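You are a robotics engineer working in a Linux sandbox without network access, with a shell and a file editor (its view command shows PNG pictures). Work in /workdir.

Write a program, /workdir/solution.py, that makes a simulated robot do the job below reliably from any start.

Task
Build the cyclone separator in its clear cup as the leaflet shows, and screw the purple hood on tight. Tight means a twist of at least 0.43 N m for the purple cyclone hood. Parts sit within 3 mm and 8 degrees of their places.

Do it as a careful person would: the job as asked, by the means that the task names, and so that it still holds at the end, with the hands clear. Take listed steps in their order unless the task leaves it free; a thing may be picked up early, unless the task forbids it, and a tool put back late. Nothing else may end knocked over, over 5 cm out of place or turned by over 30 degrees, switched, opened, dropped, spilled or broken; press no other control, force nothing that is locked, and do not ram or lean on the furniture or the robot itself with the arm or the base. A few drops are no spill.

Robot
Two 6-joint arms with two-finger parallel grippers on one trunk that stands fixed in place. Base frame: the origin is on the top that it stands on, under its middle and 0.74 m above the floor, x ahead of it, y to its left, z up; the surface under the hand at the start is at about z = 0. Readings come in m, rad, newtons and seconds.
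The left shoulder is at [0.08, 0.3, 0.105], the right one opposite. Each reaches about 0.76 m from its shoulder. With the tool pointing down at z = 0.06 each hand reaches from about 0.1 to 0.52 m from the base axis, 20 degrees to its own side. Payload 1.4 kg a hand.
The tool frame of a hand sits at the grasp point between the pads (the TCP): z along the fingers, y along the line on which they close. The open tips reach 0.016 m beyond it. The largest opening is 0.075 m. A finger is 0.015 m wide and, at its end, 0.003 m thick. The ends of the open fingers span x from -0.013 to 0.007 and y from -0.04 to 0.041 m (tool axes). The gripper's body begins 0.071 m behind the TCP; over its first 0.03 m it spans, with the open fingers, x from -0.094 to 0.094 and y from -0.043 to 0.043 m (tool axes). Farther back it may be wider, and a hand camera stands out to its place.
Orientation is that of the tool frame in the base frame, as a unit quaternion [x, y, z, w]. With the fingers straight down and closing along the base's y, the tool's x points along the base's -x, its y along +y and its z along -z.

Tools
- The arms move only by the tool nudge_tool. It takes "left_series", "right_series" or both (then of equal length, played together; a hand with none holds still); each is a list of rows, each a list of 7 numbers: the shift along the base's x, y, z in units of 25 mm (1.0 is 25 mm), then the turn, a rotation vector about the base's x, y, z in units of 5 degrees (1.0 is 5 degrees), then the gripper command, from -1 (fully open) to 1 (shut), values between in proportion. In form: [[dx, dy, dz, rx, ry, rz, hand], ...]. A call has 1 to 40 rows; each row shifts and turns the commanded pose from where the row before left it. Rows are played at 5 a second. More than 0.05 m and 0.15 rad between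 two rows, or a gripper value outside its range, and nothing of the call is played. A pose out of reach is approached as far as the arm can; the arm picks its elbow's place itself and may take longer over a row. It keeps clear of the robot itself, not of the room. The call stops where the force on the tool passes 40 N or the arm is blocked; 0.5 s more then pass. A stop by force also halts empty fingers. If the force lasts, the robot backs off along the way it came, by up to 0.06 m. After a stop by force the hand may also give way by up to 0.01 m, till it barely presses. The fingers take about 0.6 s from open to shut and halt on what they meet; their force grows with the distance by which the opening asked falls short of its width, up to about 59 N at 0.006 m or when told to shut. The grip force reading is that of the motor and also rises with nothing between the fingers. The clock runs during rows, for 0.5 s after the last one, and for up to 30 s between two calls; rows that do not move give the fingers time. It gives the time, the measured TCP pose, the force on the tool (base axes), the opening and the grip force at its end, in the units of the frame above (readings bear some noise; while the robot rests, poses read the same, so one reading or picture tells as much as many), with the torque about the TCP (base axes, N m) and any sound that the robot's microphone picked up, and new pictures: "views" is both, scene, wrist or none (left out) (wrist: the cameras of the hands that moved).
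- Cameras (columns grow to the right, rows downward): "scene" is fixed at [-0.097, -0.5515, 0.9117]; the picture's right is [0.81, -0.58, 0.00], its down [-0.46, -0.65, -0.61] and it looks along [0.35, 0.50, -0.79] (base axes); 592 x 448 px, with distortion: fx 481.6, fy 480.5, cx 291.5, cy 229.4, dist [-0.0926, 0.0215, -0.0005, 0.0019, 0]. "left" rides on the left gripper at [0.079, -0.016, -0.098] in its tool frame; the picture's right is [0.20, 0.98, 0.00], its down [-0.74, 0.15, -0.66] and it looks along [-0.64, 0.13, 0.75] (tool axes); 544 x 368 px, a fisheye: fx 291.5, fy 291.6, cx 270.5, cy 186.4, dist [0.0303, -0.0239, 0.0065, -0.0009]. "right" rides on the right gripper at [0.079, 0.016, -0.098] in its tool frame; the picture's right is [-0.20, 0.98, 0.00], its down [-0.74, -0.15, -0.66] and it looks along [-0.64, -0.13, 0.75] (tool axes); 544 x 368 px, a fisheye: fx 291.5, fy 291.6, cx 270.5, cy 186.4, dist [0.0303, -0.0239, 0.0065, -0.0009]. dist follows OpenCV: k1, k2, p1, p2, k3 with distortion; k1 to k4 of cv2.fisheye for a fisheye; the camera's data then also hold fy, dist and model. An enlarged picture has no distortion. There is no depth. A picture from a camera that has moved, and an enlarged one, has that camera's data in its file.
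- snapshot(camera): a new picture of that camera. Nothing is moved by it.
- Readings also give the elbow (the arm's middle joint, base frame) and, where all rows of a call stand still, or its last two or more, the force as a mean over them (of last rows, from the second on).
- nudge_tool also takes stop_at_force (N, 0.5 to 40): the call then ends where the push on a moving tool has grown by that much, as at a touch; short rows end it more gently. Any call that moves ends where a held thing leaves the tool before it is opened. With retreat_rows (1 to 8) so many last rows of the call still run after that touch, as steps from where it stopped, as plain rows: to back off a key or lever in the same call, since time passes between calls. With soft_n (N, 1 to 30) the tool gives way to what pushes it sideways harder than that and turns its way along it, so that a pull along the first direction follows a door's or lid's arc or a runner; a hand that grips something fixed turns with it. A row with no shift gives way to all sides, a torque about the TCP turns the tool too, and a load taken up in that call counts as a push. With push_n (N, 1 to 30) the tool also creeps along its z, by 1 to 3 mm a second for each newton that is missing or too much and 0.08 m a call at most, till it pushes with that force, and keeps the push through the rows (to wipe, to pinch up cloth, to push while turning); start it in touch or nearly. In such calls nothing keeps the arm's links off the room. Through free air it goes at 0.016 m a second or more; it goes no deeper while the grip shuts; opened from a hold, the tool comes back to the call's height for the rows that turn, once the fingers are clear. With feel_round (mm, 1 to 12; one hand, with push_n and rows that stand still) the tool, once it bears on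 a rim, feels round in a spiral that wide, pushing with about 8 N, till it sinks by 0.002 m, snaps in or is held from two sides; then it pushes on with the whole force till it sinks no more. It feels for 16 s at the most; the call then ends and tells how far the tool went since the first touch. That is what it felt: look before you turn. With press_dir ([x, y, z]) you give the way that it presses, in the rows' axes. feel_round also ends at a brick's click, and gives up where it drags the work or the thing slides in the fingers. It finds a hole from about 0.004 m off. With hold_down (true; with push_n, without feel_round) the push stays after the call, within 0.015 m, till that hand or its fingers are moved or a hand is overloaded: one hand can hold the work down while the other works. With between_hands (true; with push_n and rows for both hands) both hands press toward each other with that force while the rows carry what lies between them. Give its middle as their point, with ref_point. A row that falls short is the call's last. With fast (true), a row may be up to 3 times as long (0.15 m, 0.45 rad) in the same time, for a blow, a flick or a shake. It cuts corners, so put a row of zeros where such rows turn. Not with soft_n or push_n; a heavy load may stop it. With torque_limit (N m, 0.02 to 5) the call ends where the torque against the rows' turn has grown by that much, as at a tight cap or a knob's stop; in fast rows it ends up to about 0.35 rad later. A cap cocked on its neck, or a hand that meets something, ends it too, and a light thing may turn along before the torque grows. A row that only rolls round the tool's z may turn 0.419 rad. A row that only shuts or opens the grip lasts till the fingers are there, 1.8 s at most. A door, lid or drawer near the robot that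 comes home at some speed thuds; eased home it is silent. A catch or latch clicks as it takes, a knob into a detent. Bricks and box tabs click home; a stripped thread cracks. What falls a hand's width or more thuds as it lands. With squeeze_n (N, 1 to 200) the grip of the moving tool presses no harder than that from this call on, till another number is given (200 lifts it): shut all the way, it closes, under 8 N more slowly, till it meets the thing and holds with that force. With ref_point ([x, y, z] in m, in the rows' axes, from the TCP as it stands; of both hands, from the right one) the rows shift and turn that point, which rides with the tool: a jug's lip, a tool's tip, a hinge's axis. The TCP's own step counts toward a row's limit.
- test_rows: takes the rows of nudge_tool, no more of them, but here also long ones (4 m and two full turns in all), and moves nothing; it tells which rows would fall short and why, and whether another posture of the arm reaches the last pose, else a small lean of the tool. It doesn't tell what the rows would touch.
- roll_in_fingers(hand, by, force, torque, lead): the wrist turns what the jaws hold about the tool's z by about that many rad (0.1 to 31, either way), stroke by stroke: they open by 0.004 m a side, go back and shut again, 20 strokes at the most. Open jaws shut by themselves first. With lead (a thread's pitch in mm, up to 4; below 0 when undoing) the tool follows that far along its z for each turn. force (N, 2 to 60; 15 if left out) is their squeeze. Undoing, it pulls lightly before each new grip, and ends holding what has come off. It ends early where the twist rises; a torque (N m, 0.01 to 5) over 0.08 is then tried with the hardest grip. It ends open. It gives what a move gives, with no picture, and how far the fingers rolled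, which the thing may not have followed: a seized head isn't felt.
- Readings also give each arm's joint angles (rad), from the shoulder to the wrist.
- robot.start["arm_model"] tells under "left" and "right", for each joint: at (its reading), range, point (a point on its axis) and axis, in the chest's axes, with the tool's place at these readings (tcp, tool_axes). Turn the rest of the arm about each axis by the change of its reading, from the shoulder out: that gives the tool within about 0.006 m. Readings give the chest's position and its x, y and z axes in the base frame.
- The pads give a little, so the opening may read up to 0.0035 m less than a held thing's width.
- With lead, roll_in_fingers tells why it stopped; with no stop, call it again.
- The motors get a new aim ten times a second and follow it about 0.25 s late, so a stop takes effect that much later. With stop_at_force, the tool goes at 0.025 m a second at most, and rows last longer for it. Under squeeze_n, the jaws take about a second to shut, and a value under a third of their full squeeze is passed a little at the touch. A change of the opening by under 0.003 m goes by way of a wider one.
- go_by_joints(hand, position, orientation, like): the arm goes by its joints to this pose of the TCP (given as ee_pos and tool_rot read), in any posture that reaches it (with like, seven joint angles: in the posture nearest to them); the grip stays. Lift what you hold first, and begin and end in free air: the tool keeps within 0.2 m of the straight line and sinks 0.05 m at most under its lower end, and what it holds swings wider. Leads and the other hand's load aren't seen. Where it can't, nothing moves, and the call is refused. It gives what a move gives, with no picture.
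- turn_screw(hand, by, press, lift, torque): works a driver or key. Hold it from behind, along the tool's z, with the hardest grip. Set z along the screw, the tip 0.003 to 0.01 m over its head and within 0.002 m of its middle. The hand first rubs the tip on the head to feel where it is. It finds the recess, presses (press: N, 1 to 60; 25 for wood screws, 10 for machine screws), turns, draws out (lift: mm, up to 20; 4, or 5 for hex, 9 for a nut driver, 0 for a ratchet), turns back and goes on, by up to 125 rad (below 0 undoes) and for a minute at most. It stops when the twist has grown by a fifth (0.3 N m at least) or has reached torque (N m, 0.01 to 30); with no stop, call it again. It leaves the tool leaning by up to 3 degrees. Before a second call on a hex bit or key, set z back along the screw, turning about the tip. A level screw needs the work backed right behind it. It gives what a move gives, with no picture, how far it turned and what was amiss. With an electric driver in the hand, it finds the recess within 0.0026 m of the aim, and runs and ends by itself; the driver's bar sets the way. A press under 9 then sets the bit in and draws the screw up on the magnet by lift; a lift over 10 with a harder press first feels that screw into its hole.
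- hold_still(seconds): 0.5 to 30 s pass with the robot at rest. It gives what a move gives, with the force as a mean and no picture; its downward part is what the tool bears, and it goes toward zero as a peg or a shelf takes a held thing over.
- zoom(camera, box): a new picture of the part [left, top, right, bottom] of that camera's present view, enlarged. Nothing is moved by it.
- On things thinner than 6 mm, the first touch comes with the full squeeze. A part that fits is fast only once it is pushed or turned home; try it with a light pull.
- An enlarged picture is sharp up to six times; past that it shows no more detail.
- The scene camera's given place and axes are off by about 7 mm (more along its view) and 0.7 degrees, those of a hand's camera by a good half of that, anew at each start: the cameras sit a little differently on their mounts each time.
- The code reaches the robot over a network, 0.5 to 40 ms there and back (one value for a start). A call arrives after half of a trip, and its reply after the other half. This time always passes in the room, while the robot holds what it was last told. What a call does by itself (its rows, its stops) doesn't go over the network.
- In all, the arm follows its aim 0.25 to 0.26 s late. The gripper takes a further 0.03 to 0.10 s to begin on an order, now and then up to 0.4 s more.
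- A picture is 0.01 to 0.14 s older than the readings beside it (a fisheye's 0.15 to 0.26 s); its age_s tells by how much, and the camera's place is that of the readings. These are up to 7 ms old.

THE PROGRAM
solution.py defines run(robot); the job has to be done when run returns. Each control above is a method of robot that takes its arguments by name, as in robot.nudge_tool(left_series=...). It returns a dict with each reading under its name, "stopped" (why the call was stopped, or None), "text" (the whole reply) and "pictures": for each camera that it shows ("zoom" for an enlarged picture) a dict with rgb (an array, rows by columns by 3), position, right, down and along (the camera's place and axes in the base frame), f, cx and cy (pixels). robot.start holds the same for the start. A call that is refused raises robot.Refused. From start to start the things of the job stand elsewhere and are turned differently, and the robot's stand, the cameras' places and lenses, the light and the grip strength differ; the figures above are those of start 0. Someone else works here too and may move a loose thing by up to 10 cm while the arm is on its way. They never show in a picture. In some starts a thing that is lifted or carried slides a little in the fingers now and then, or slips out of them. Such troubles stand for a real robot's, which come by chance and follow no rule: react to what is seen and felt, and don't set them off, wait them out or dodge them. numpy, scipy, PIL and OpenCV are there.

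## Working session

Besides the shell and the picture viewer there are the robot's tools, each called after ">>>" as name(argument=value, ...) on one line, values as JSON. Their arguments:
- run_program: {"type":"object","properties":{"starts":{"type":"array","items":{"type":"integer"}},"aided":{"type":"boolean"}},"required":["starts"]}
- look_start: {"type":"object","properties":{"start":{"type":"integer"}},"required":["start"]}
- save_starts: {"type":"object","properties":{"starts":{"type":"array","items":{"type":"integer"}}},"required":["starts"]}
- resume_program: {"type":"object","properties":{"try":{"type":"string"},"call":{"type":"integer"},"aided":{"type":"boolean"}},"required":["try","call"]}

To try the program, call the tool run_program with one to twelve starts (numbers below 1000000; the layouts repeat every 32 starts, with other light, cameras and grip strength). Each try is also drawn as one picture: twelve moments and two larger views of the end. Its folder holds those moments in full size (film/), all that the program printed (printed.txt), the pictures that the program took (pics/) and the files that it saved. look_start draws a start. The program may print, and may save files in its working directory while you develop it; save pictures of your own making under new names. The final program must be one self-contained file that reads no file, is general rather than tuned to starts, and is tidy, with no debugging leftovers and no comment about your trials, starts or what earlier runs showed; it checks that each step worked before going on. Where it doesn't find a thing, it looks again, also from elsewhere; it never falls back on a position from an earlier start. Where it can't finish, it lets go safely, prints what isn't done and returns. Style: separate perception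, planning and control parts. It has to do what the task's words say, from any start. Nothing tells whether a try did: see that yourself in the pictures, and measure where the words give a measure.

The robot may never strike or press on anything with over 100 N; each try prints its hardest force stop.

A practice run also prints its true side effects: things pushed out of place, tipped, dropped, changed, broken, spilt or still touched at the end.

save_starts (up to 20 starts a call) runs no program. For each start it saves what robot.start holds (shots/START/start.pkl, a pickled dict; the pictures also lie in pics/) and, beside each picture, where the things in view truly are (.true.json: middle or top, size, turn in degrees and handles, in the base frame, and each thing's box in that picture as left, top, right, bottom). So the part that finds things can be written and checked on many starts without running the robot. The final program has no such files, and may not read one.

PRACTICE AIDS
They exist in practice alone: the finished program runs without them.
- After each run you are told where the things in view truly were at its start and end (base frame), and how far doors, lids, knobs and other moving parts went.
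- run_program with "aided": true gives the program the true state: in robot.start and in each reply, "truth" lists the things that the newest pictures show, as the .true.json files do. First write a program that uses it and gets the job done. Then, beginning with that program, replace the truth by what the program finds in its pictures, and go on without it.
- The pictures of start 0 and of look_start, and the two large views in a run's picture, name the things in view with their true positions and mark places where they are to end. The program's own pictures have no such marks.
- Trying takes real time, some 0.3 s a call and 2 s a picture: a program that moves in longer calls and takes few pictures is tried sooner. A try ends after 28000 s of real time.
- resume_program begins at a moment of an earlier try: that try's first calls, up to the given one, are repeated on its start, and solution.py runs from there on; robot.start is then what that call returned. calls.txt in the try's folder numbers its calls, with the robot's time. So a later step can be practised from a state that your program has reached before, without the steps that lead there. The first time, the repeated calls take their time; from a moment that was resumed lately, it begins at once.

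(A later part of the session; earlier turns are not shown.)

>>> run_program(starts=[16,17,18,19,20,21,22,23,24,25,26,27])

```text
start 16: the program ran to its end; ended at 658 s after 637 calls; force stops 0; side effects: none; picture: runs/033_start16/film.png
truly, at the start (base frame, m): grey dust tube middle [0.454, -0.356, 0.034], turned 40.0 degrees; orange dust skirt middle [0.141, -0.015, 0.014], turned 61.0 degrees; mesh shroud middle [0.389, -0.171, 0.025], turned 90.0 degrees; white cone deck middle [0.49, -0.022, 0.01], turned -176.0 degrees; yellow cyclone cone middle [0.324, -0.429, 0.027], turned -76.0 degrees; yellow cyclone cone middle [0.113, -0.408, 0.027], turned -45.0 degrees; yellow cyclone cone middle [0.175, -0.154, 0.027], turned -71.0 degrees; yellow cyclone cone middle [0.127, -0.556, 0.027], turned -115.0 degrees; yellow cyclone cone middle [0.139, -0.332, 0.027], turned -151.0 degrees; yellow cyclone cone middle [0.122, -0.462, 0.027], turned 100.0 degrees; blue vortex disc middle [0.425, -0.486, 0.018], turned -176.0 degrees; small pleated cartridge middle [0.121, -0.63, 0.015], turned -83.0 degrees; purple cyclone hood middle [0.528, -0.655, 0.053], turned 137.0 degrees; clear turbo brush cover middle [0.426, 0.22, 0.029], turned -90.0 degrees; red comb middle [0.302, 0.22, 0.024], turned -90.0 degrees; comb board middle [0.272, 0.22, 0.011], turned -90.0 degrees
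truly, at the end (base frame, m): grey dust tube middle [0.293, -0.335, 0.048], turned 2.0 degrees; orange dust skirt middle [0.293, -0.335, 0.059], turned -13.0 degrees; mesh shroud middle [0.293, -0.335, 0.084], turned 41.0 degrees; white cone deck middle [0.294, -0.335, 0.102], turned 149.0 degrees; yellow cyclone cone middle [0.324, -0.318, 0.095], turned 50.0 degrees; yellow cyclone cone middle [0.323, -0.353, 0.095], turned -73.0 degrees; yellow cyclone cone middle [0.294, -0.3, 0.095], turned -32.0 degrees; yellow cyclone cone middle [0.263, -0.317, 0.095], turned -58.0 degrees; yellow cyclone cone middle [0.264, -0.352, 0.095], turned 120.0 degrees; yellow cyclone cone middle [0.293, -0.37, 0.095], turned 138.0 degrees; blue vortex disc middle [0.294, -0.335, 0.131], turned 149.0 degrees; small pleated cartridge middle [0.294, -0.336, 0.141], turned -19.0 degrees; purple cyclone hood middle [0.292, -0.335, 0.132], turned 72.0 degrees; turbo brush shell middle [0.308, 0.445, 0.026], turned -90.0 degrees; small brush roll middle [0.262, 0.67, 0.034], turned -90.0 degrees; green turbine middle [0.343, 0.671, 0.034], turned -90.0 degrees
The grey dust tube: it is no longer where it was seen.
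The grey dust tube: it is no longer where it was seen.
The blue vortex disc: it is no longer where it was seen.

start 17: the program ran to its end; ended at 568 s after 512 calls; force stops 0; side effects: none; picture: runs/033_start17/film.png
truly, at the start (base frame, m): grey dust tube middle [0.106, -0.177, 0.034], turned 58.0 degrees; orange dust skirt middle [0.185, 0.223, 0.014], turned -28.0 degrees; mesh shroud middle [0.157, 0.041, 0.025], turned 179.0 degrees; white cone deck middle [0.501, 0.23, 0.01], turned -173.0 degrees; yellow cyclone cone middle [0.344, -0.444, 0.027], turned -132.0 degrees; yellow cyclone cone middle [0.431, -0.38, 0.027], turned -106.0 degrees; yellow cyclone cone middle [0.461, -0.224, 0.027], turned 154.0 degrees; yellow cyclone cone middle [0.456, -0.306, 0.027], turned -111.0 degrees; yellow cyclone cone middle [0.447, -0.097, 0.027], turned 94.0 degrees; yellow cyclone cone middle [0.39, -0.275, 0.027], turned 136.0 degrees; blue vortex disc middle [0.312, 0.044, 0.018], turned 10.0 degrees; small pleated cartridge middle [0.247, -0.477, 0.015], turned 169.0 degrees; purple cyclone hood middle [0.555, -0.491, 0.053], turned -90.0 degrees; clear turbo brush cover middle [0.426, 0.42, 0.029], turned -90.0 degrees; red comb middle [0.302, 0.42, 0.024], turned -90.0 degrees; bearing block middle [0.247, 0.388, 0.022], turned -90.0 degrees
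truly, at the end (base frame, m): grey dust tube middle [0.293, -0.135, 0.048], turned 60.0 degrees; orange dust skirt middle [0.293, -0.135, 0.059], turned -82.0 degrees; mesh shroud middle [0.293, -0.134, 0.084], turned 140.0 degrees; white cone deck middle [0.293, -0.135, 0.102], turned 150.0 degrees; yellow cyclone cone middle [0.262, -0.117, 0.095], turned 140.0 degrees; yellow cyclone cone middle [0.293, -0.17, 0.095], turned -28.0 degrees; yellow cyclone cone middle [0.323, -0.153, 0.095], turned 24.0 degrees; purple cyclone hood middle [0.292, -0.135, 0.132], turned -130.0 degrees; cone stand middle [0.282, -0.33, 0.02], turned -90.0 degrees; clear cyclone cup middle [0.308, -0.135, 0.049], turned -91.0 degrees

start 18: the program ran to its end; ended at 592 s after 510 calls; force stops 0; side effects: none; picture: runs/033_start18/film.png
truly, at the start (base frame, m): grey dust tube middle [0.144, -0.081, 0.034], turned -155.0 degrees; orange dust skirt middle [0.241, 0.208, 0.014], turned -90.0 degrees; mesh shroud middle [0.403, 0.091, 0.025], turned -92.0 degrees; white cone deck middle [0.545, 0.274, 0.01], turned 119.0 degrees; yellow cyclone cone middle [0.416, -0.507, 0.027], turned 141.0 degrees; yellow cyclone cone middle [0.425, -0.052, 0.027], turned -46.0 degrees; yellow cyclone cone middle [0.284, 0.095, 0.027], turned -10.0 degrees; yellow cyclone cone middle [0.362, -0.215, 0.027], turned -104.0 degrees; yellow cyclone cone middle [0.411, -0.261, 0.027], turned 76.0 degrees; yellow cyclone cone middle [0.154, -0.176, 0.027], turned -166.0 degrees; blue vortex disc middle [0.462, -0.153, 0.018], turned 19.0 degrees; small pleated cartridge middle [0.232, -0.411, 0.015], turned 57.0 degrees; purple cyclone hood middle [0.453, -0.375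, 0.053], turned -88.0 degrees; cone stand middle [0.282, -0.28, 0.02], turned -90.0 degrees; clear turbo brush cover middle [0.426, 0.47, 0.029], turned -90.0 degrees; red comb middle [0.302, 0.47, 0.024], turned -90.0 degrees
truly, at the end (base frame, m): grey dust tube middle [0.293, -0.084, 0.048], turned 171.0 degrees; orange dust skirt middle [0.292, -0.084, 0.059], turned -137.0 degrees; mesh shroud middle [0.293, -0.084, 0.084], turned -116.0 degrees; white cone deck middle [0.294, -0.084, 0.102], turned 89.0 degrees; yellow cyclone cone middle [0.263, -0.101, 0.095], turned -35.0 degrees; yellow cyclone cone middle [0.323, -0.102, 0.095], turned -17.0 degrees; yellow cyclone cone middle [0.263, -0.066, 0.095], turned -125.0 degrees; yellow cyclone cone middle [0.293, -0.119, 0.095], turned 148.0 degrees; yellow cyclone cone middle [0.294, -0.049, 0.095], turned -98.0 degrees; small pleated cartridge middle [0.293, -0.083, 0.141], turned 159.0 degrees; purple cyclone hood middle [0.292, -0.085, 0.132], turned -112.0 degrees; cone stand middle [0.282, -0.28, 0.02], turned -90.0 degrees

start 19: the program ran to its end; ended at 650 s after 592 calls; force stops 0; side effects: none; picture: runs/033_start19/film.png
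truly, at the start (base frame, m): grey dust tube middle [0.137, 0.005, 0.034], turned -19.0 degrees; orange dust skirt middle [0.172, 0.168, 0.014], turned -50.0 degrees; mesh shroud middle [0.345, 0.043, 0.025], turned 54.0 degrees; white cone deck middle [0.487, 0.215, 0.01], turned 87.0 degrees; yellow cyclone cone middle [0.323, -0.239, 0.027], turned 57.0 degrees; yellow cyclone cone middle [0.52, -0.424, 0.027], turned -15.0 degrees; yellow cyclone cone middle [0.145, -0.141, 0.027], turned 79.0 degrees; yellow cyclone cone middle [0.197, -0.209, 0.027], turned 40.0 degrees; yellow cyclone cone middle [0.348, -0.53, 0.027], turned 40.0 degrees; yellow cyclone cone middle [0.536, -0.504, 0.027], turned -165.0 degrees; blue vortex disc middle [0.419, -0.286, 0.018], turned 10.0 degrees; small pleated cartridge middle [0.247, -0.467, 0.015], turned 138.0 degrees; purple cyclone hood middle [0.414, -0.426, 0.053], turned 89.0 degrees; clear turbo brush cover middle [0.426, 0.42, 0.029], turned -90.0 degrees; red comb middle [0.302, 0.42, 0.024], turned -90.0 degrees; bearing block middle [0.247, 0.388, 0.022], turned -90.0 degrees
truly, at the end (base frame, m): grey dust tube middle [0.292, -0.134, 0.048], turned -56.0 degrees; orange dust skirt middle [0.293, -0.133, 0.059], turned -93.0 degrees; mesh shroud middle [0.292, -0.134, 0.084], turned 38.0 degrees; white cone deck middle [0.291, -0.135, 0.102], turned 30.0 degrees; yellow cyclone cone middle [0.291, -0.17, 0.095], turned 70.0 degrees; yellow cyclone cone middle [0.322, -0.117, 0.095], turned 32.0 degrees; yellow cyclone cone middle [0.322, -0.152, 0.095], turned 89.0 degrees; yellow cyclone cone middle [0.262, -0.117, 0.095], turned 51.0 degrees; yellow cyclone cone middle [0.292, -0.1, 0.095], turned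 -158.0 degrees; yellow cyclone cone middle [0.261, -0.152, 0.095], turned -78.0 degrees; blue vortex disc middle [0.292, -0.134, 0.131], turned 29.0 degrees; small pleated cartridge middle [0.292, -0.134, 0.141], turned -124.0 degrees; purple cyclone hood middle [0.292, -0.135, 0.132], turned 81.0 degrees; cone stand middle [0.282, -0.33, 0.02], turned -90.0 degrees; clear cyclone cup middle [0.308, -0.135, 0.049], turned -90.0 degrees
The grey dust tube: the right arm fell short.
The yellow cyclone cone: it has been moved.
The yellow cyclone cone: it is no longer where it was seen.

start 20: the program ran to its end; ended at 598 s after 525 calls; force stops 0; side effects: none; picture: runs/033_start20/film.png
truly, at the start (base frame, m): grey dust tube middle [0.156, 0.053, 0.034], turned 137.0 degrees; orange dust skirt middle [0.241, 0.169, 0.014], turned -106.0 degrees; mesh shroud middle [0.435, 0.211, 0.025], turned -88.0 degrees; white cone deck middle [0.521, 0.358, 0.01], turned -107.0 degrees; yellow cyclone cone middle [0.354, 0.108, 0.027], turned -83.0 degrees; yellow cyclone cone middle [0.381, -0.353, 0.027], turned 131.0 degrees; yellow cyclone cone middle [0.396, -0.08, 0.027], turned 124.0 degrees; yellow cyclone cone middle [0.494, -0.131, 0.027], turned 161.0 degrees; yellow cyclone cone middle [0.162, -0.028, 0.027], turned -130.0 degrees; yellow cyclone cone middle [0.379, -0.216, 0.027], turned -28.0 degrees; blue vortex disc middle [0.46, 0.024, 0.018], turned 13.0 degrees; small pleated cartridge middle [0.08, -0.121, 0.015], turned 63.0 degrees; purple cyclone hood middle [0.624, -0.335, 0.053], turned -91.0 degrees; cone stand middle [0.282, -0.18, 0.02], turned -90.0 degrees; clear turbo brush cover middle [0.426, 0.57, 0.029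], turned -90.0 degrees; bearing block middle [0.247, 0.538, 0.022], turned -90.0 degrees
truly, at the end (base frame, m): orange dust skirt middle [0.292, 0.015, 0.059], turned -129.0 degrees; small pleated cartridge middle [0.293, 0.014, 0.141], turned 113.0 degrees; purple cyclone hood middle [0.292, 0.015, 0.132], turned -122.0 degrees; cone stand middle [0.282, -0.18, 0.02], turned -90.0 degrees
The purple cyclone hood: it is not seen to sit right.

start 21: the program ran to its end; ended at 579 s after 595 calls; force stops 0; side effects: none; picture: runs/033_start21/film.png
truly, at the start (base frame, m): grey dust tube middle [0.282, -0.183, 0.034], turned -74.0 degrees; orange dust skirt middle [0.132, -0.118, 0.014], turned 84.0 degrees; mesh shroud middle [0.424, -0.151, 0.025], turned 87.0 degrees; white cone deck middle [0.446, 0.018, 0.01], turned -131.0 degrees; yellow cyclone cone middle [0.086, -0.475, 0.027], turned 172.0 degrees; yellow cyclone cone middle [0.428, -0.63, 0.027], turned 102.0 degrees; yellow cyclone cone middle [0.238, -0.426, 0.027], turned 87.0 degrees; yellow cyclone cone middle [0.093, -0.518, 0.027], turned 14.0 degrees; yellow cyclone cone middle [0.486, -0.39, 0.027], turned 95.0 degrees; yellow cyclone cone middle [0.144, -0.629, 0.027], turned 72.0 degrees; blue vortex disc middle [0.442, -0.491, 0.018], turned -78.0 degrees; small pleated cartridge middle [0.149, -0.37, 0.015], turned 103.0 degrees; purple cyclone hood middle [0.587, -0.662, 0.053], turned 58.0 degrees; clear turbo brush cover middle [0.426, 0.22, 0.029], turned -90.0 degrees; red comb middle [0.302, 0.22, 0.024], turned -90.0 degrees; cone stand middle [0.282, -0.53, 0.02], turned -90.0 degrees
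truly, at the end (base frame, m): grey dust tube middle [0.293, -0.334, 0.048], turned -114.0 degrees; orange dust skirt middle [0.293, -0.334, 0.059], turned 1.0 degrees; mesh shroud middle [0.293, -0.334, 0.084], turned 61.0 degrees; yellow cyclone cone middle [0.293, -0.369, 0.095], turned -165.0 degrees; yellow cyclone cone middle [0.294, -0.299, 0.095], turned 143.0 degrees; yellow cyclone cone middle [0.324, -0.352, 0.095], turned 128.0 degrees; yellow cyclone cone middle [0.324, -0.317, 0.095], turned 123.0 degrees; yellow cyclone cone middle [0.264, -0.316, 0.095], turned 51.0 degrees; yellow cyclone cone middle [0.263, -0.351, 0.095], turned 104.0 degrees; blue vortex disc middle [0.294, -0.334, 0.131], turned -91.0 degrees; small pleated cartridge middle [0.294, -0.334, 0.141], turned 17.0 degrees; purple cyclone hood middle [0.292, -0.335, 0.132], turned 0.0 degrees; turbo brush shell middle [0.308, 0.445, 0.026], turned -90.0 degrees; small brush roll middle [0.262, 0.67, 0.034], turned -90.0 degrees; green turbine middle [0.343, 0.671, 0.034], turned -90.0 degrees; bearing block middle [0.247, 0.252, 0.022], turned -90.0 degrees
The yellow cyclone cone: the right arm was stopped: stopped in row 5 (right hand): the held thing left the tool; the commanded pose is now the measured one.

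start 22: the program ran to its end; ended at 703 s after 619 calls; force stops 0; side effects: none; picture: runs/033_start22/film.png
truly, at the start (base frame, m): grey dust tube middle [0.331, 0.188, 0.034], turned 82.0 degrees; orange dust skirt middle [0.253, 0.336, 0.014], turned -120.0 degrees; mesh shroud middle [0.459, 0.118, 0.025], turned -85.0 degrees; white cone deck middle [0.559, 0.268, 0.01], turned -177.0 degrees; yellow cyclone cone middle [0.299, -0.414, 0.027], turned 73.0 degrees; yellow cyclone cone middle [0.093, -0.08, 0.027], turned -133.0 degrees; yellow cyclone cone middle [0.475, -0.017, 0.027], turned -176.0 degrees; yellow cyclone cone middle [0.204, 0.096, 0.027], turned -10.0 degrees; yellow cyclone cone middle [0.453, -0.149, 0.027], turned -128.0 degrees; yellow cyclone cone middle [0.136, 0.02, 0.027], turned -1.0 degrees; blue vortex disc middle [0.412, -0.245, 0.018], turned 99.0 degrees; small pleated cartridge middle [0.185, -0.259, 0.015], turned 82.0 degrees; purple cyclone hood middle [0.603, -0.386, 0.053], turned -43.0 degrees; cone stand middle [0.282, -0.23, 0.02], turned -90.0 degrees; clear turbo brush cover middle [0.426, 0.52, 0.029], turned -90.0 degrees; red comb middle [0.302, 0.52, 0.024], turned -90.0 degrees
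truly, at the end (base frame, m): grey dust tube middle [0.293, -0.034, 0.048], turned 41.0 degrees; orange dust skirt middle [0.293, -0.034, 0.059], turned -167.0 degrees; mesh shroud middle [0.292, -0.035, 0.084], turned -122.0 degrees; white cone deck middle [0.293, -0.035, 0.102], turned 151.0 degrees; yellow cyclone cone middle [0.322, -0.017, 0.095], turned 151.0 degrees; yellow cyclone cone middle [0.262, -0.018, 0.095], turned 119.0 degrees; yellow cyclone cone middle [0.323, -0.052, 0.095], turned 21.0 degrees; blue vortex disc middle [0.292, -0.034, 0.131], turned 91.0 degrees; purple cyclone hood middle [0.292, -0.035, 0.132], turned -60.0 degrees; bearing block middle [0.247, 0.488, 0.022], turned -90.0 degrees; red comb middle [0.302, 0.52, 0.024], turned -90.0 degrees; bearing block middle [0.247, 0.552, 0.022], turned -90.0 degrees; comb board middle [0.272, 0.52, 0.011], turned -90.0 degrees; clear turbo brush cover middle [0.426, 0.52, 0.029], turned -90.0 degrees; cone stand middle [0.282, -0.23, 0.02], turned -90.0 degrees; turbo brush shell middle [0.308, 0.745, 0.026], turned -90.0 degrees
The orange dust skirt: it is no longer where it was seen.
The yellow cyclone cone: it is no longer where it was seen.
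The yellow cyclone cone: it has been moved.
The yellow cyclone cone: it is no longer where it was seen.
The yellow cyclone cone: it is no longer where it was seen.
The yellow cyclone cone: it has been moved.
The blue vortex disc: it has been moved.

start 23: the program ran to its end; ended at 679 s after 668 calls; force stops 0; side effects: none; picture: runs/033_start23/film.png
truly, at the start (base frame, m): grey dust tube middle [0.23, -0.11, 0.034], turned -164.0 degrees; orange dust skirt middle [0.204, 0.022, 0.014], turned -141.0 degrees; mesh shroud middle [0.404, 0.001, 0.025], turned -89.0 degrees; white cone deck middle [0.574, 0.092, 0.01], turned 143.0 degrees; yellow cyclone cone middle [0.082, -0.472, 0.027], turned -163.0 degrees; yellow cyclone cone middle [0.354, -0.108, 0.027], turned 152.0 degrees; yellow cyclone cone middle [0.321, -0.563, 0.01], turned -140.0 degrees; yellow cyclone cone middle [0.142, -0.331, 0.027], turned 115.0 degrees; yellow cyclone cone middle [0.403, -0.639, 0.027], turned -65.0 degrees; yellow cyclone cone middle [0.118, -0.578, 0.027], turned 83.0 degrees; blue vortex disc middle [0.426, -0.433, 0.018], turned -90.0 degrees; small pleated cartridge middle [0.292, -0.621, 0.015], turned -167.0 degrees; purple cyclone hood middle [0.539, -0.596, 0.053], turned -165.0 degrees; clear turbo brush cover middle [0.426, 0.32, 0.029], turned -90.0 degrees; red comb middle [0.302, 0.32, 0.024], turned -90.0 degrees; comb board middle [0.272, 0.32, 0.011], turned -90.0 degrees
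truly, at the end (base frame, m): orange dust skirt middle [0.292, -0.235, 0.059], turned 162.0 degrees; white cone deck middle [0.293, -0.235, 0.102], turned 89.0 degrees; purple cyclone hood middle [0.292, -0.235, 0.132], turned 157.0 degrees; cone stand middle [0.297, -0.455, 0.02], turned -85.0 degrees; clear cyclone cup middle [0.308, -0.235, 0.049], turned -90.0 degrees
The mesh shroud: it is no longer where it was seen.
The blue vortex disc: it is no longer where it was seen.

start 24: the program ran to its end; ended at 608 s after 577 calls; force stops 0; side effects: none; picture: runs/033_start24/film.png
truly, at the start (base frame, m): grey dust tube middle [0.129, -0.11, 0.034], turned -115.0 degrees; orange dust skirt middle [0.162, 0.056, 0.014], turned 50.0 degrees; mesh shroud middle [0.371, -0.077, 0.025], turned -94.0 degrees; white cone deck middle [0.516, 0.076, 0.01], turned 36.0 degrees; yellow cyclone cone middle [0.361, -0.362, 0.027], turned -177.0 degrees; yellow cyclone cone middle [0.16, -0.221, 0.027], turned 117.0 degrees; yellow cyclone cone middle [0.268, -0.552, 0.027], turned -19.0 degrees; yellow cyclone cone middle [0.457, -0.188, 0.027], turned -32.0 degrees; yellow cyclone cone middle [0.185, -0.494, 0.027], turned -23.0 degrees; blue vortex disc middle [0.455, -0.344, 0.018], turned 178.0 degrees; small pleated cartridge middle [0.234, -0.623, 0.015], turned 9.0 degrees; purple cyclone hood middle [0.428, -0.504, 0.053], turned 14.0 degrees; clear turbo brush cover middle [0.426, 0.32, 0.029], turned -90.0 degrees; red comb middle [0.302, 0.32, 0.024], turned -90.0 degrees; clear cyclone cup middle [0.308, -0.235, 0.049], turned -90.0 degrees; comb board middle [0.272, 0.32, 0.011], turned -90.0 degrees
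truly, at the end (base frame, m): grey dust tube middle [0.293, -0.234, 0.048], turned -149.0 degrees; orange dust skirt middle [0.293, -0.234, 0.059], turned 5.0 degrees; mesh shroud middle [0.293, -0.234, 0.084], turned -122.0 degrees; white cone deck middle [0.294, -0.234, 0.102], turned 31.0 degrees; yellow cyclone cone middle [0.263, -0.217, 0.095], turned -176.0 degrees; yellow cyclone cone middle [0.324, -0.216, 0.095], turned 148.0 degrees; yellow cyclone cone middle [0.294, -0.199, 0.095], turned -73.0 degrees; blue vortex disc middle [0.293, -0.235, 0.131], turned 151.0 degrees; purple cyclone hood middle [0.292, -0.235, 0.132], turned -24.0 degrees; cone stand middle [0.282, -0.43, 0.02], turned -90.0 degrees; clear cyclone cup middle [0.308, -0.235, 0.049], turned -91.0 degrees
The yellow cyclone cone: it is not seen to sit right.
The yellow cyclone cone: it is not seen to sit right.

start 25: the program ran to its end; ended at 34 s after 34 calls; force stops 0; side effects: none; picture: runs/033_start25/film.png
truly, at the start (base frame, m): grey dust tube middle [0.107, -0.059, 0.034], turned -12.0 degrees; orange dust skirt middle [0.378, 0.217, 0.014], turned 123.0 degrees; mesh shroud middle [0.364, 0.008, 0.025], turned -179.0 degrees; white cone deck middle [0.551, 0.202, 0.01], turned 160.0 degrees; yellow cyclone cone middle [0.148, -0.169, 0.027], turned 93.0 degrees; yellow cyclone cone middle [0.193, -0.276, 0.027], turned -176.0 degrees; yellow cyclone cone middle [0.179, -0.462, 0.027], turned 133.0 degrees; yellow cyclone cone middle [0.481, -0.476, 0.027], turned 162.0 degrees; yellow cyclone cone middle [0.417, -0.387, 0.027], turned 55.0 degrees; yellow cyclone cone middle [0.409, -0.487, 0.027], turned 94.0 degrees; blue vortex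 disc middle [0.439, -0.281, 0.018], turned 107.0 degrees; small pleated cartridge middle [0.303, -0.463, 0.015], turned 25.0 degrees; purple cyclone hood middle [0.594, -0.473, 0.053], turned -80.0 degrees; clear turbo brush cover middle [0.426, 0.42, 0.029], turned -90.0 degrees; red comb middle [0.302, 0.42, 0.024], turned -90.0 degrees; bearing block middle [0.247, 0.388, 0.022], turned -90.0 degrees
truly, at the end (base frame, m): orange dust skirt middle [0.378, 0.217, 0.014], turned 123.0 degrees; mesh shroud middle [0.364, 0.008, 0.025], turned -179.0 degrees; white cone deck middle [0.551, 0.202, 0.01], turned 160.0 degrees; yellow cyclone cone middle [0.179, -0.462, 0.027], turned 133.0 degrees; yellow cyclone cone middle [0.481, -0.476, 0.027], turned 162.0 degrees; yellow cyclone cone middle [0.417, -0.387, 0.027], turned 55.0 degrees; yellow cyclone cone middle [0.409, -0.487, 0.027], turned 94.0 degrees; blue vortex disc middle [0.439, -0.281, 0.018], turned 107.0 degrees; small pleated cartridge middle [0.303, -0.463, 0.015], turned 25.0 degrees; purple cyclone hood middle [0.594, -0.473, 0.053], turned -80.0 degrees; bearing block middle [0.247, 0.452, 0.022], turned -90.0 degrees; red comb middle [0.302, 0.42, 0.024], turned -90.0 degrees; bearing block middle [0.247, 0.388, 0.022], turned -90.0 degrees; comb board middle [0.272, 0.42, 0.011], turned -90.0 degrees; cone stand middle [0.282, -0.33, 0.02], turned -90.0 degrees; clear turbo brush cover middle [0.426, 0.42, 0.029], turned -90.0 degrees
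Stopped: the jig with the cup was not found. Not done: the grey dust tube, the orange dust skirt, the mesh shroud, the white cone deck, the yellow cyclone cone, the blue vortex disc, the small pleated cartridge, the purple cyclone hood, screwing the hood tight.

start 26: the program ran to its end; ended at 662 s after 613 calls; force stops 0; side effects: none; picture: runs/033_start26/film.png
truly, at the start (base frame, m): grey dust tube middle [0.091, 0.086, 0.034], turned 118.0 degrees; orange dust skirt middle [0.235, 0.303, 0.014], turned -27.0 degrees; mesh shroud middle [0.427, 0.128, 0.025], turned -169.0 degrees; white cone deck middle [0.47, 0.299, 0.01], turned 175.0 degrees; yellow cyclone cone middle [0.137, -0.235, 0.027], turned 148.0 degrees; yellow cyclone cone middle [0.157, -0.343, 0.027], turned 57.0 degrees; yellow cyclone cone middle [0.108, -0.073, 0.027], turned -123.0 degrees; yellow cyclone cone middle [0.137, 0.005, 0.027], turned -148.0 degrees; yellow cyclone cone middle [0.343, -0.147, 0.027], turned -166.0 degrees; yellow cyclone cone middle [0.37, -0.395, 0.027], turned -165.0 degrees; blue vortex disc middle [0.443, -0.213, 0.018], turned 175.0 degrees; small pleated cartridge middle [0.235, -0.384, 0.015], turned -94.0 degrees; purple cyclone hood middle [0.498, -0.366, 0.053], turned 90.0 degrees; cone stand middle [0.282, -0.23, 0.02], turned -90.0 degrees; clear turbo brush cover middle [0.426, 0.52, 0.029], turned -90.0 degrees; red comb middle [0.302, 0.52, 0.024], turned -90.0 degrees
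truly, at the end (base frame, m): orange dust skirt middle [0.292, -0.036, 0.059], turned -106.0 degrees; mesh shroud middle [0.292, -0.035, 0.084], turned 160.0 degrees; white cone deck middle [0.293, -0.036, 0.102], turned 88.0 degrees; yellow cyclone cone middle [0.323, -0.019, 0.095], turned 77.0 degrees; yellow cyclone cone middle [0.322, -0.054, 0.095], turned -69.0 degrees; yellow cyclone cone middle [0.262, -0.052, 0.095], turned -164.0 degrees; yellow cyclone cone middle [0.291, -0.071, 0.095], turned -84.0 degrees; blue vortex disc middle [0.292, -0.036, 0.131], turned -152.0 degrees; small pleated cartridge middle [0.292, -0.036, 0.141], turned 14.0 degrees; purple cyclone hood middle [0.292, -0.035, 0.132], turned 91.0 degrees; cone stand middle [0.283, -0.229, 0.02], turned -91.0 degrees; bearing block middle [0.247, 0.488, 0.022], turned -90.0 degrees

start 27: the program ran to its end; ended at 595 s after 539 calls; force stops 0; side effects: none; picture: runs/033_start27/film.png
truly, at the start (base frame, m): grey dust tube middle [0.165, 0.006, 0.034], turned 59.0 degrees; orange dust skirt middle [0.347, 0.306, 0.014], turned 68.0 degrees; mesh shroud middle [0.341, 0.139, 0.025], turned -96.0 degrees; white cone deck middle [0.577, 0.285, 0.01], turned 122.0 degrees; yellow cyclone cone middle [0.159, -0.277, 0.027], turned 46.0 degrees; yellow cyclone cone middle [0.1, -0.066, 0.027], turned 38.0 degrees; yellow cyclone cone middle [0.188, -0.215, 0.027], turned -81.0 degrees; yellow cyclone cone middle [0.37, -0.193, 0.01], turned 76.0 degrees; yellow cyclone cone middle [0.303, -0.35, 0.027], turned 85.0 degrees; yellow cyclone cone middle [0.357, -0.236, 0.027], turned 66.0 degrees; blue vortex disc middle [0.46, -0.193, 0.018], turned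 -111.0 degrees; small pleated cartridge middle [0.394, -0.423, 0.015], turned 164.0 degrees; purple cyclone hood middle [0.535, -0.375, 0.053], turned -8.0 degrees; cone stand middle [0.282, -0.23, 0.02], turned -90.0 degrees; clear turbo brush cover middle [0.426, 0.52, 0.029], turned -90.0 degrees; red comb middle [0.302, 0.52, 0.024], turned -90.0 degrees
truly, at the end (base frame, m): grey dust tube middle [0.292, -0.034, 0.048], turned 30.0 degrees; orange dust skirt middle [0.293, -0.035, 0.059], turned 6.0 degrees; mesh shroud middle [0.293, -0.034, 0.084], turned -119.0 degrees; white cone deck middle [0.293, -0.034, 0.102], turned 87.0 degrees; yellow cyclone cone middle [0.264, -0.015, 0.095], turned -120.0 degrees; yellow cyclone cone middle [0.323, -0.052, 0.095], turned 74.0 degrees; yellow cyclone cone middle [0.262, -0.05, 0.095], turned 135.0 degrees; yellow cyclone cone middle [0.324, -0.017, 0.095], turned 97.0 degrees; small pleated cartridge middle [0.294, -0.033, 0.141], turned -135.0 degrees; purple cyclone hood middle [0.292, -0.035, 0.132], turned -29.0 degrees; cone stand middle [0.282, -0.23, 0.02], turned -90.0 degrees; bearing block middle [0.247, 0.552, 0.022], turned -90.0 degrees
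```

```bash
cd /workdir; ls runs/033_start25 runs/033_start25/pics | head -60; cut -c1-150 runs/033_start25/calls.txt | head -40
```

```text
runs/033_start25:
calls.txt
film
film.png
pics
printed.txt
solution.py

runs/033_start25/pics:
000_left.json
000_left.png
000_right.json
000_right.png
000_scene.json
000_scene.png
011_scene.json
011_scene.png
012_zoom.json
012_zoom.png
013_zoom.json
013_zoom.png
014_zoom.json
014_zoom.png
015_zoom.json
015_zoom.png
019_scene.json
019_scene.png
020_zoom.json
020_zoom.png
021_zoom.json
021_zoom.png
022_zoom.json
022_zoom.png
023_zoom.json
023_zoom.png
027_scene.json
027_scene.png
028_zoom.json
028_zoom.png
029_zoom.json
029_zoom.png
030_zoom.json
030_zoom.png
031_zoom.json
031_zoom.png
035_scene.json
035_scene.png
036_zoom.json
036_zoom.png
037_zoom.json
037_zoom.png
038_zoom.json
038_zoom.png
039_zoom.json
039_zoom.png
1 2.1 s nudge_tool
2 2.9 s go_by_joints
3 5.0 s nudge_tool
4 5.7 s go_by_joints
5 5.7 s test_rows
6 10.4 s nudge_tool
7 10.5 s test_rows
8 13.0 s nudge_tool
9 13.0 s snapshot
10 13.0 s zoom
11 13.0 s zoom
12 13.0 s zoom
13 13.1 s zoom
14 17.3 s test_rows
15 20.4 s nudge_tool
16 20.4 s snapshot
17 20.4 s zoom
18 20.5 s zoom
19 20.5 s zoom
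20 20.5 s zoom
21 22.9 s test_rows
22 26.1 s nudge_tool
23 26.1 s snapshot
24 26.1 s zoom
25 26.1 s zoom
26 26.1 s zoom
27 26.1 s zoom
28 30.8 s test_rows
29 33.9 s nudge_tool
30 33.9 s snapshot
31 34.0 s zoom
32 34.0 s zoom
33 34.0 s zoom
34 34.0 s zoom
```

View /workdir/runs/033_start25/film.png

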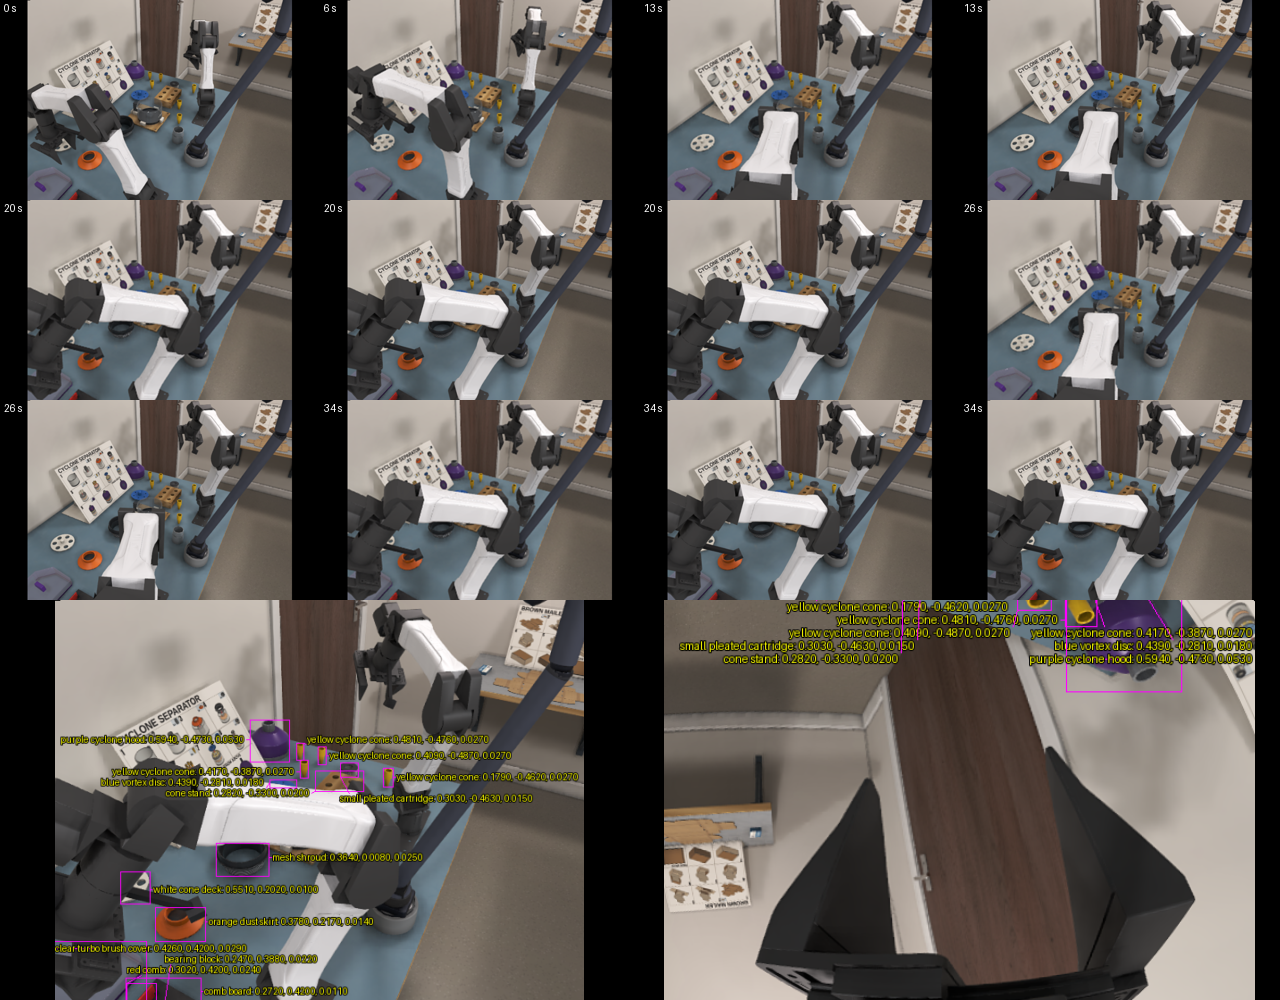

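```bash
cd /workdir && ls && wc -l src/*
```

```text
__pycache__
build.sh
dev
dump.py
mk.sh
mont.py
notes.sh
old
pics
runs
shots
show.py
solution.py
src
start0
   229 src/a_geometry.py
   333 src/b_shapes.py
   326 src/c1_views.py
   320 src/c2_finding.py
   394 src/d_planning.py
   243 src/e_control.py
   406 src/f_scouting.py
   240 src/g_job.py
  2491 total
```

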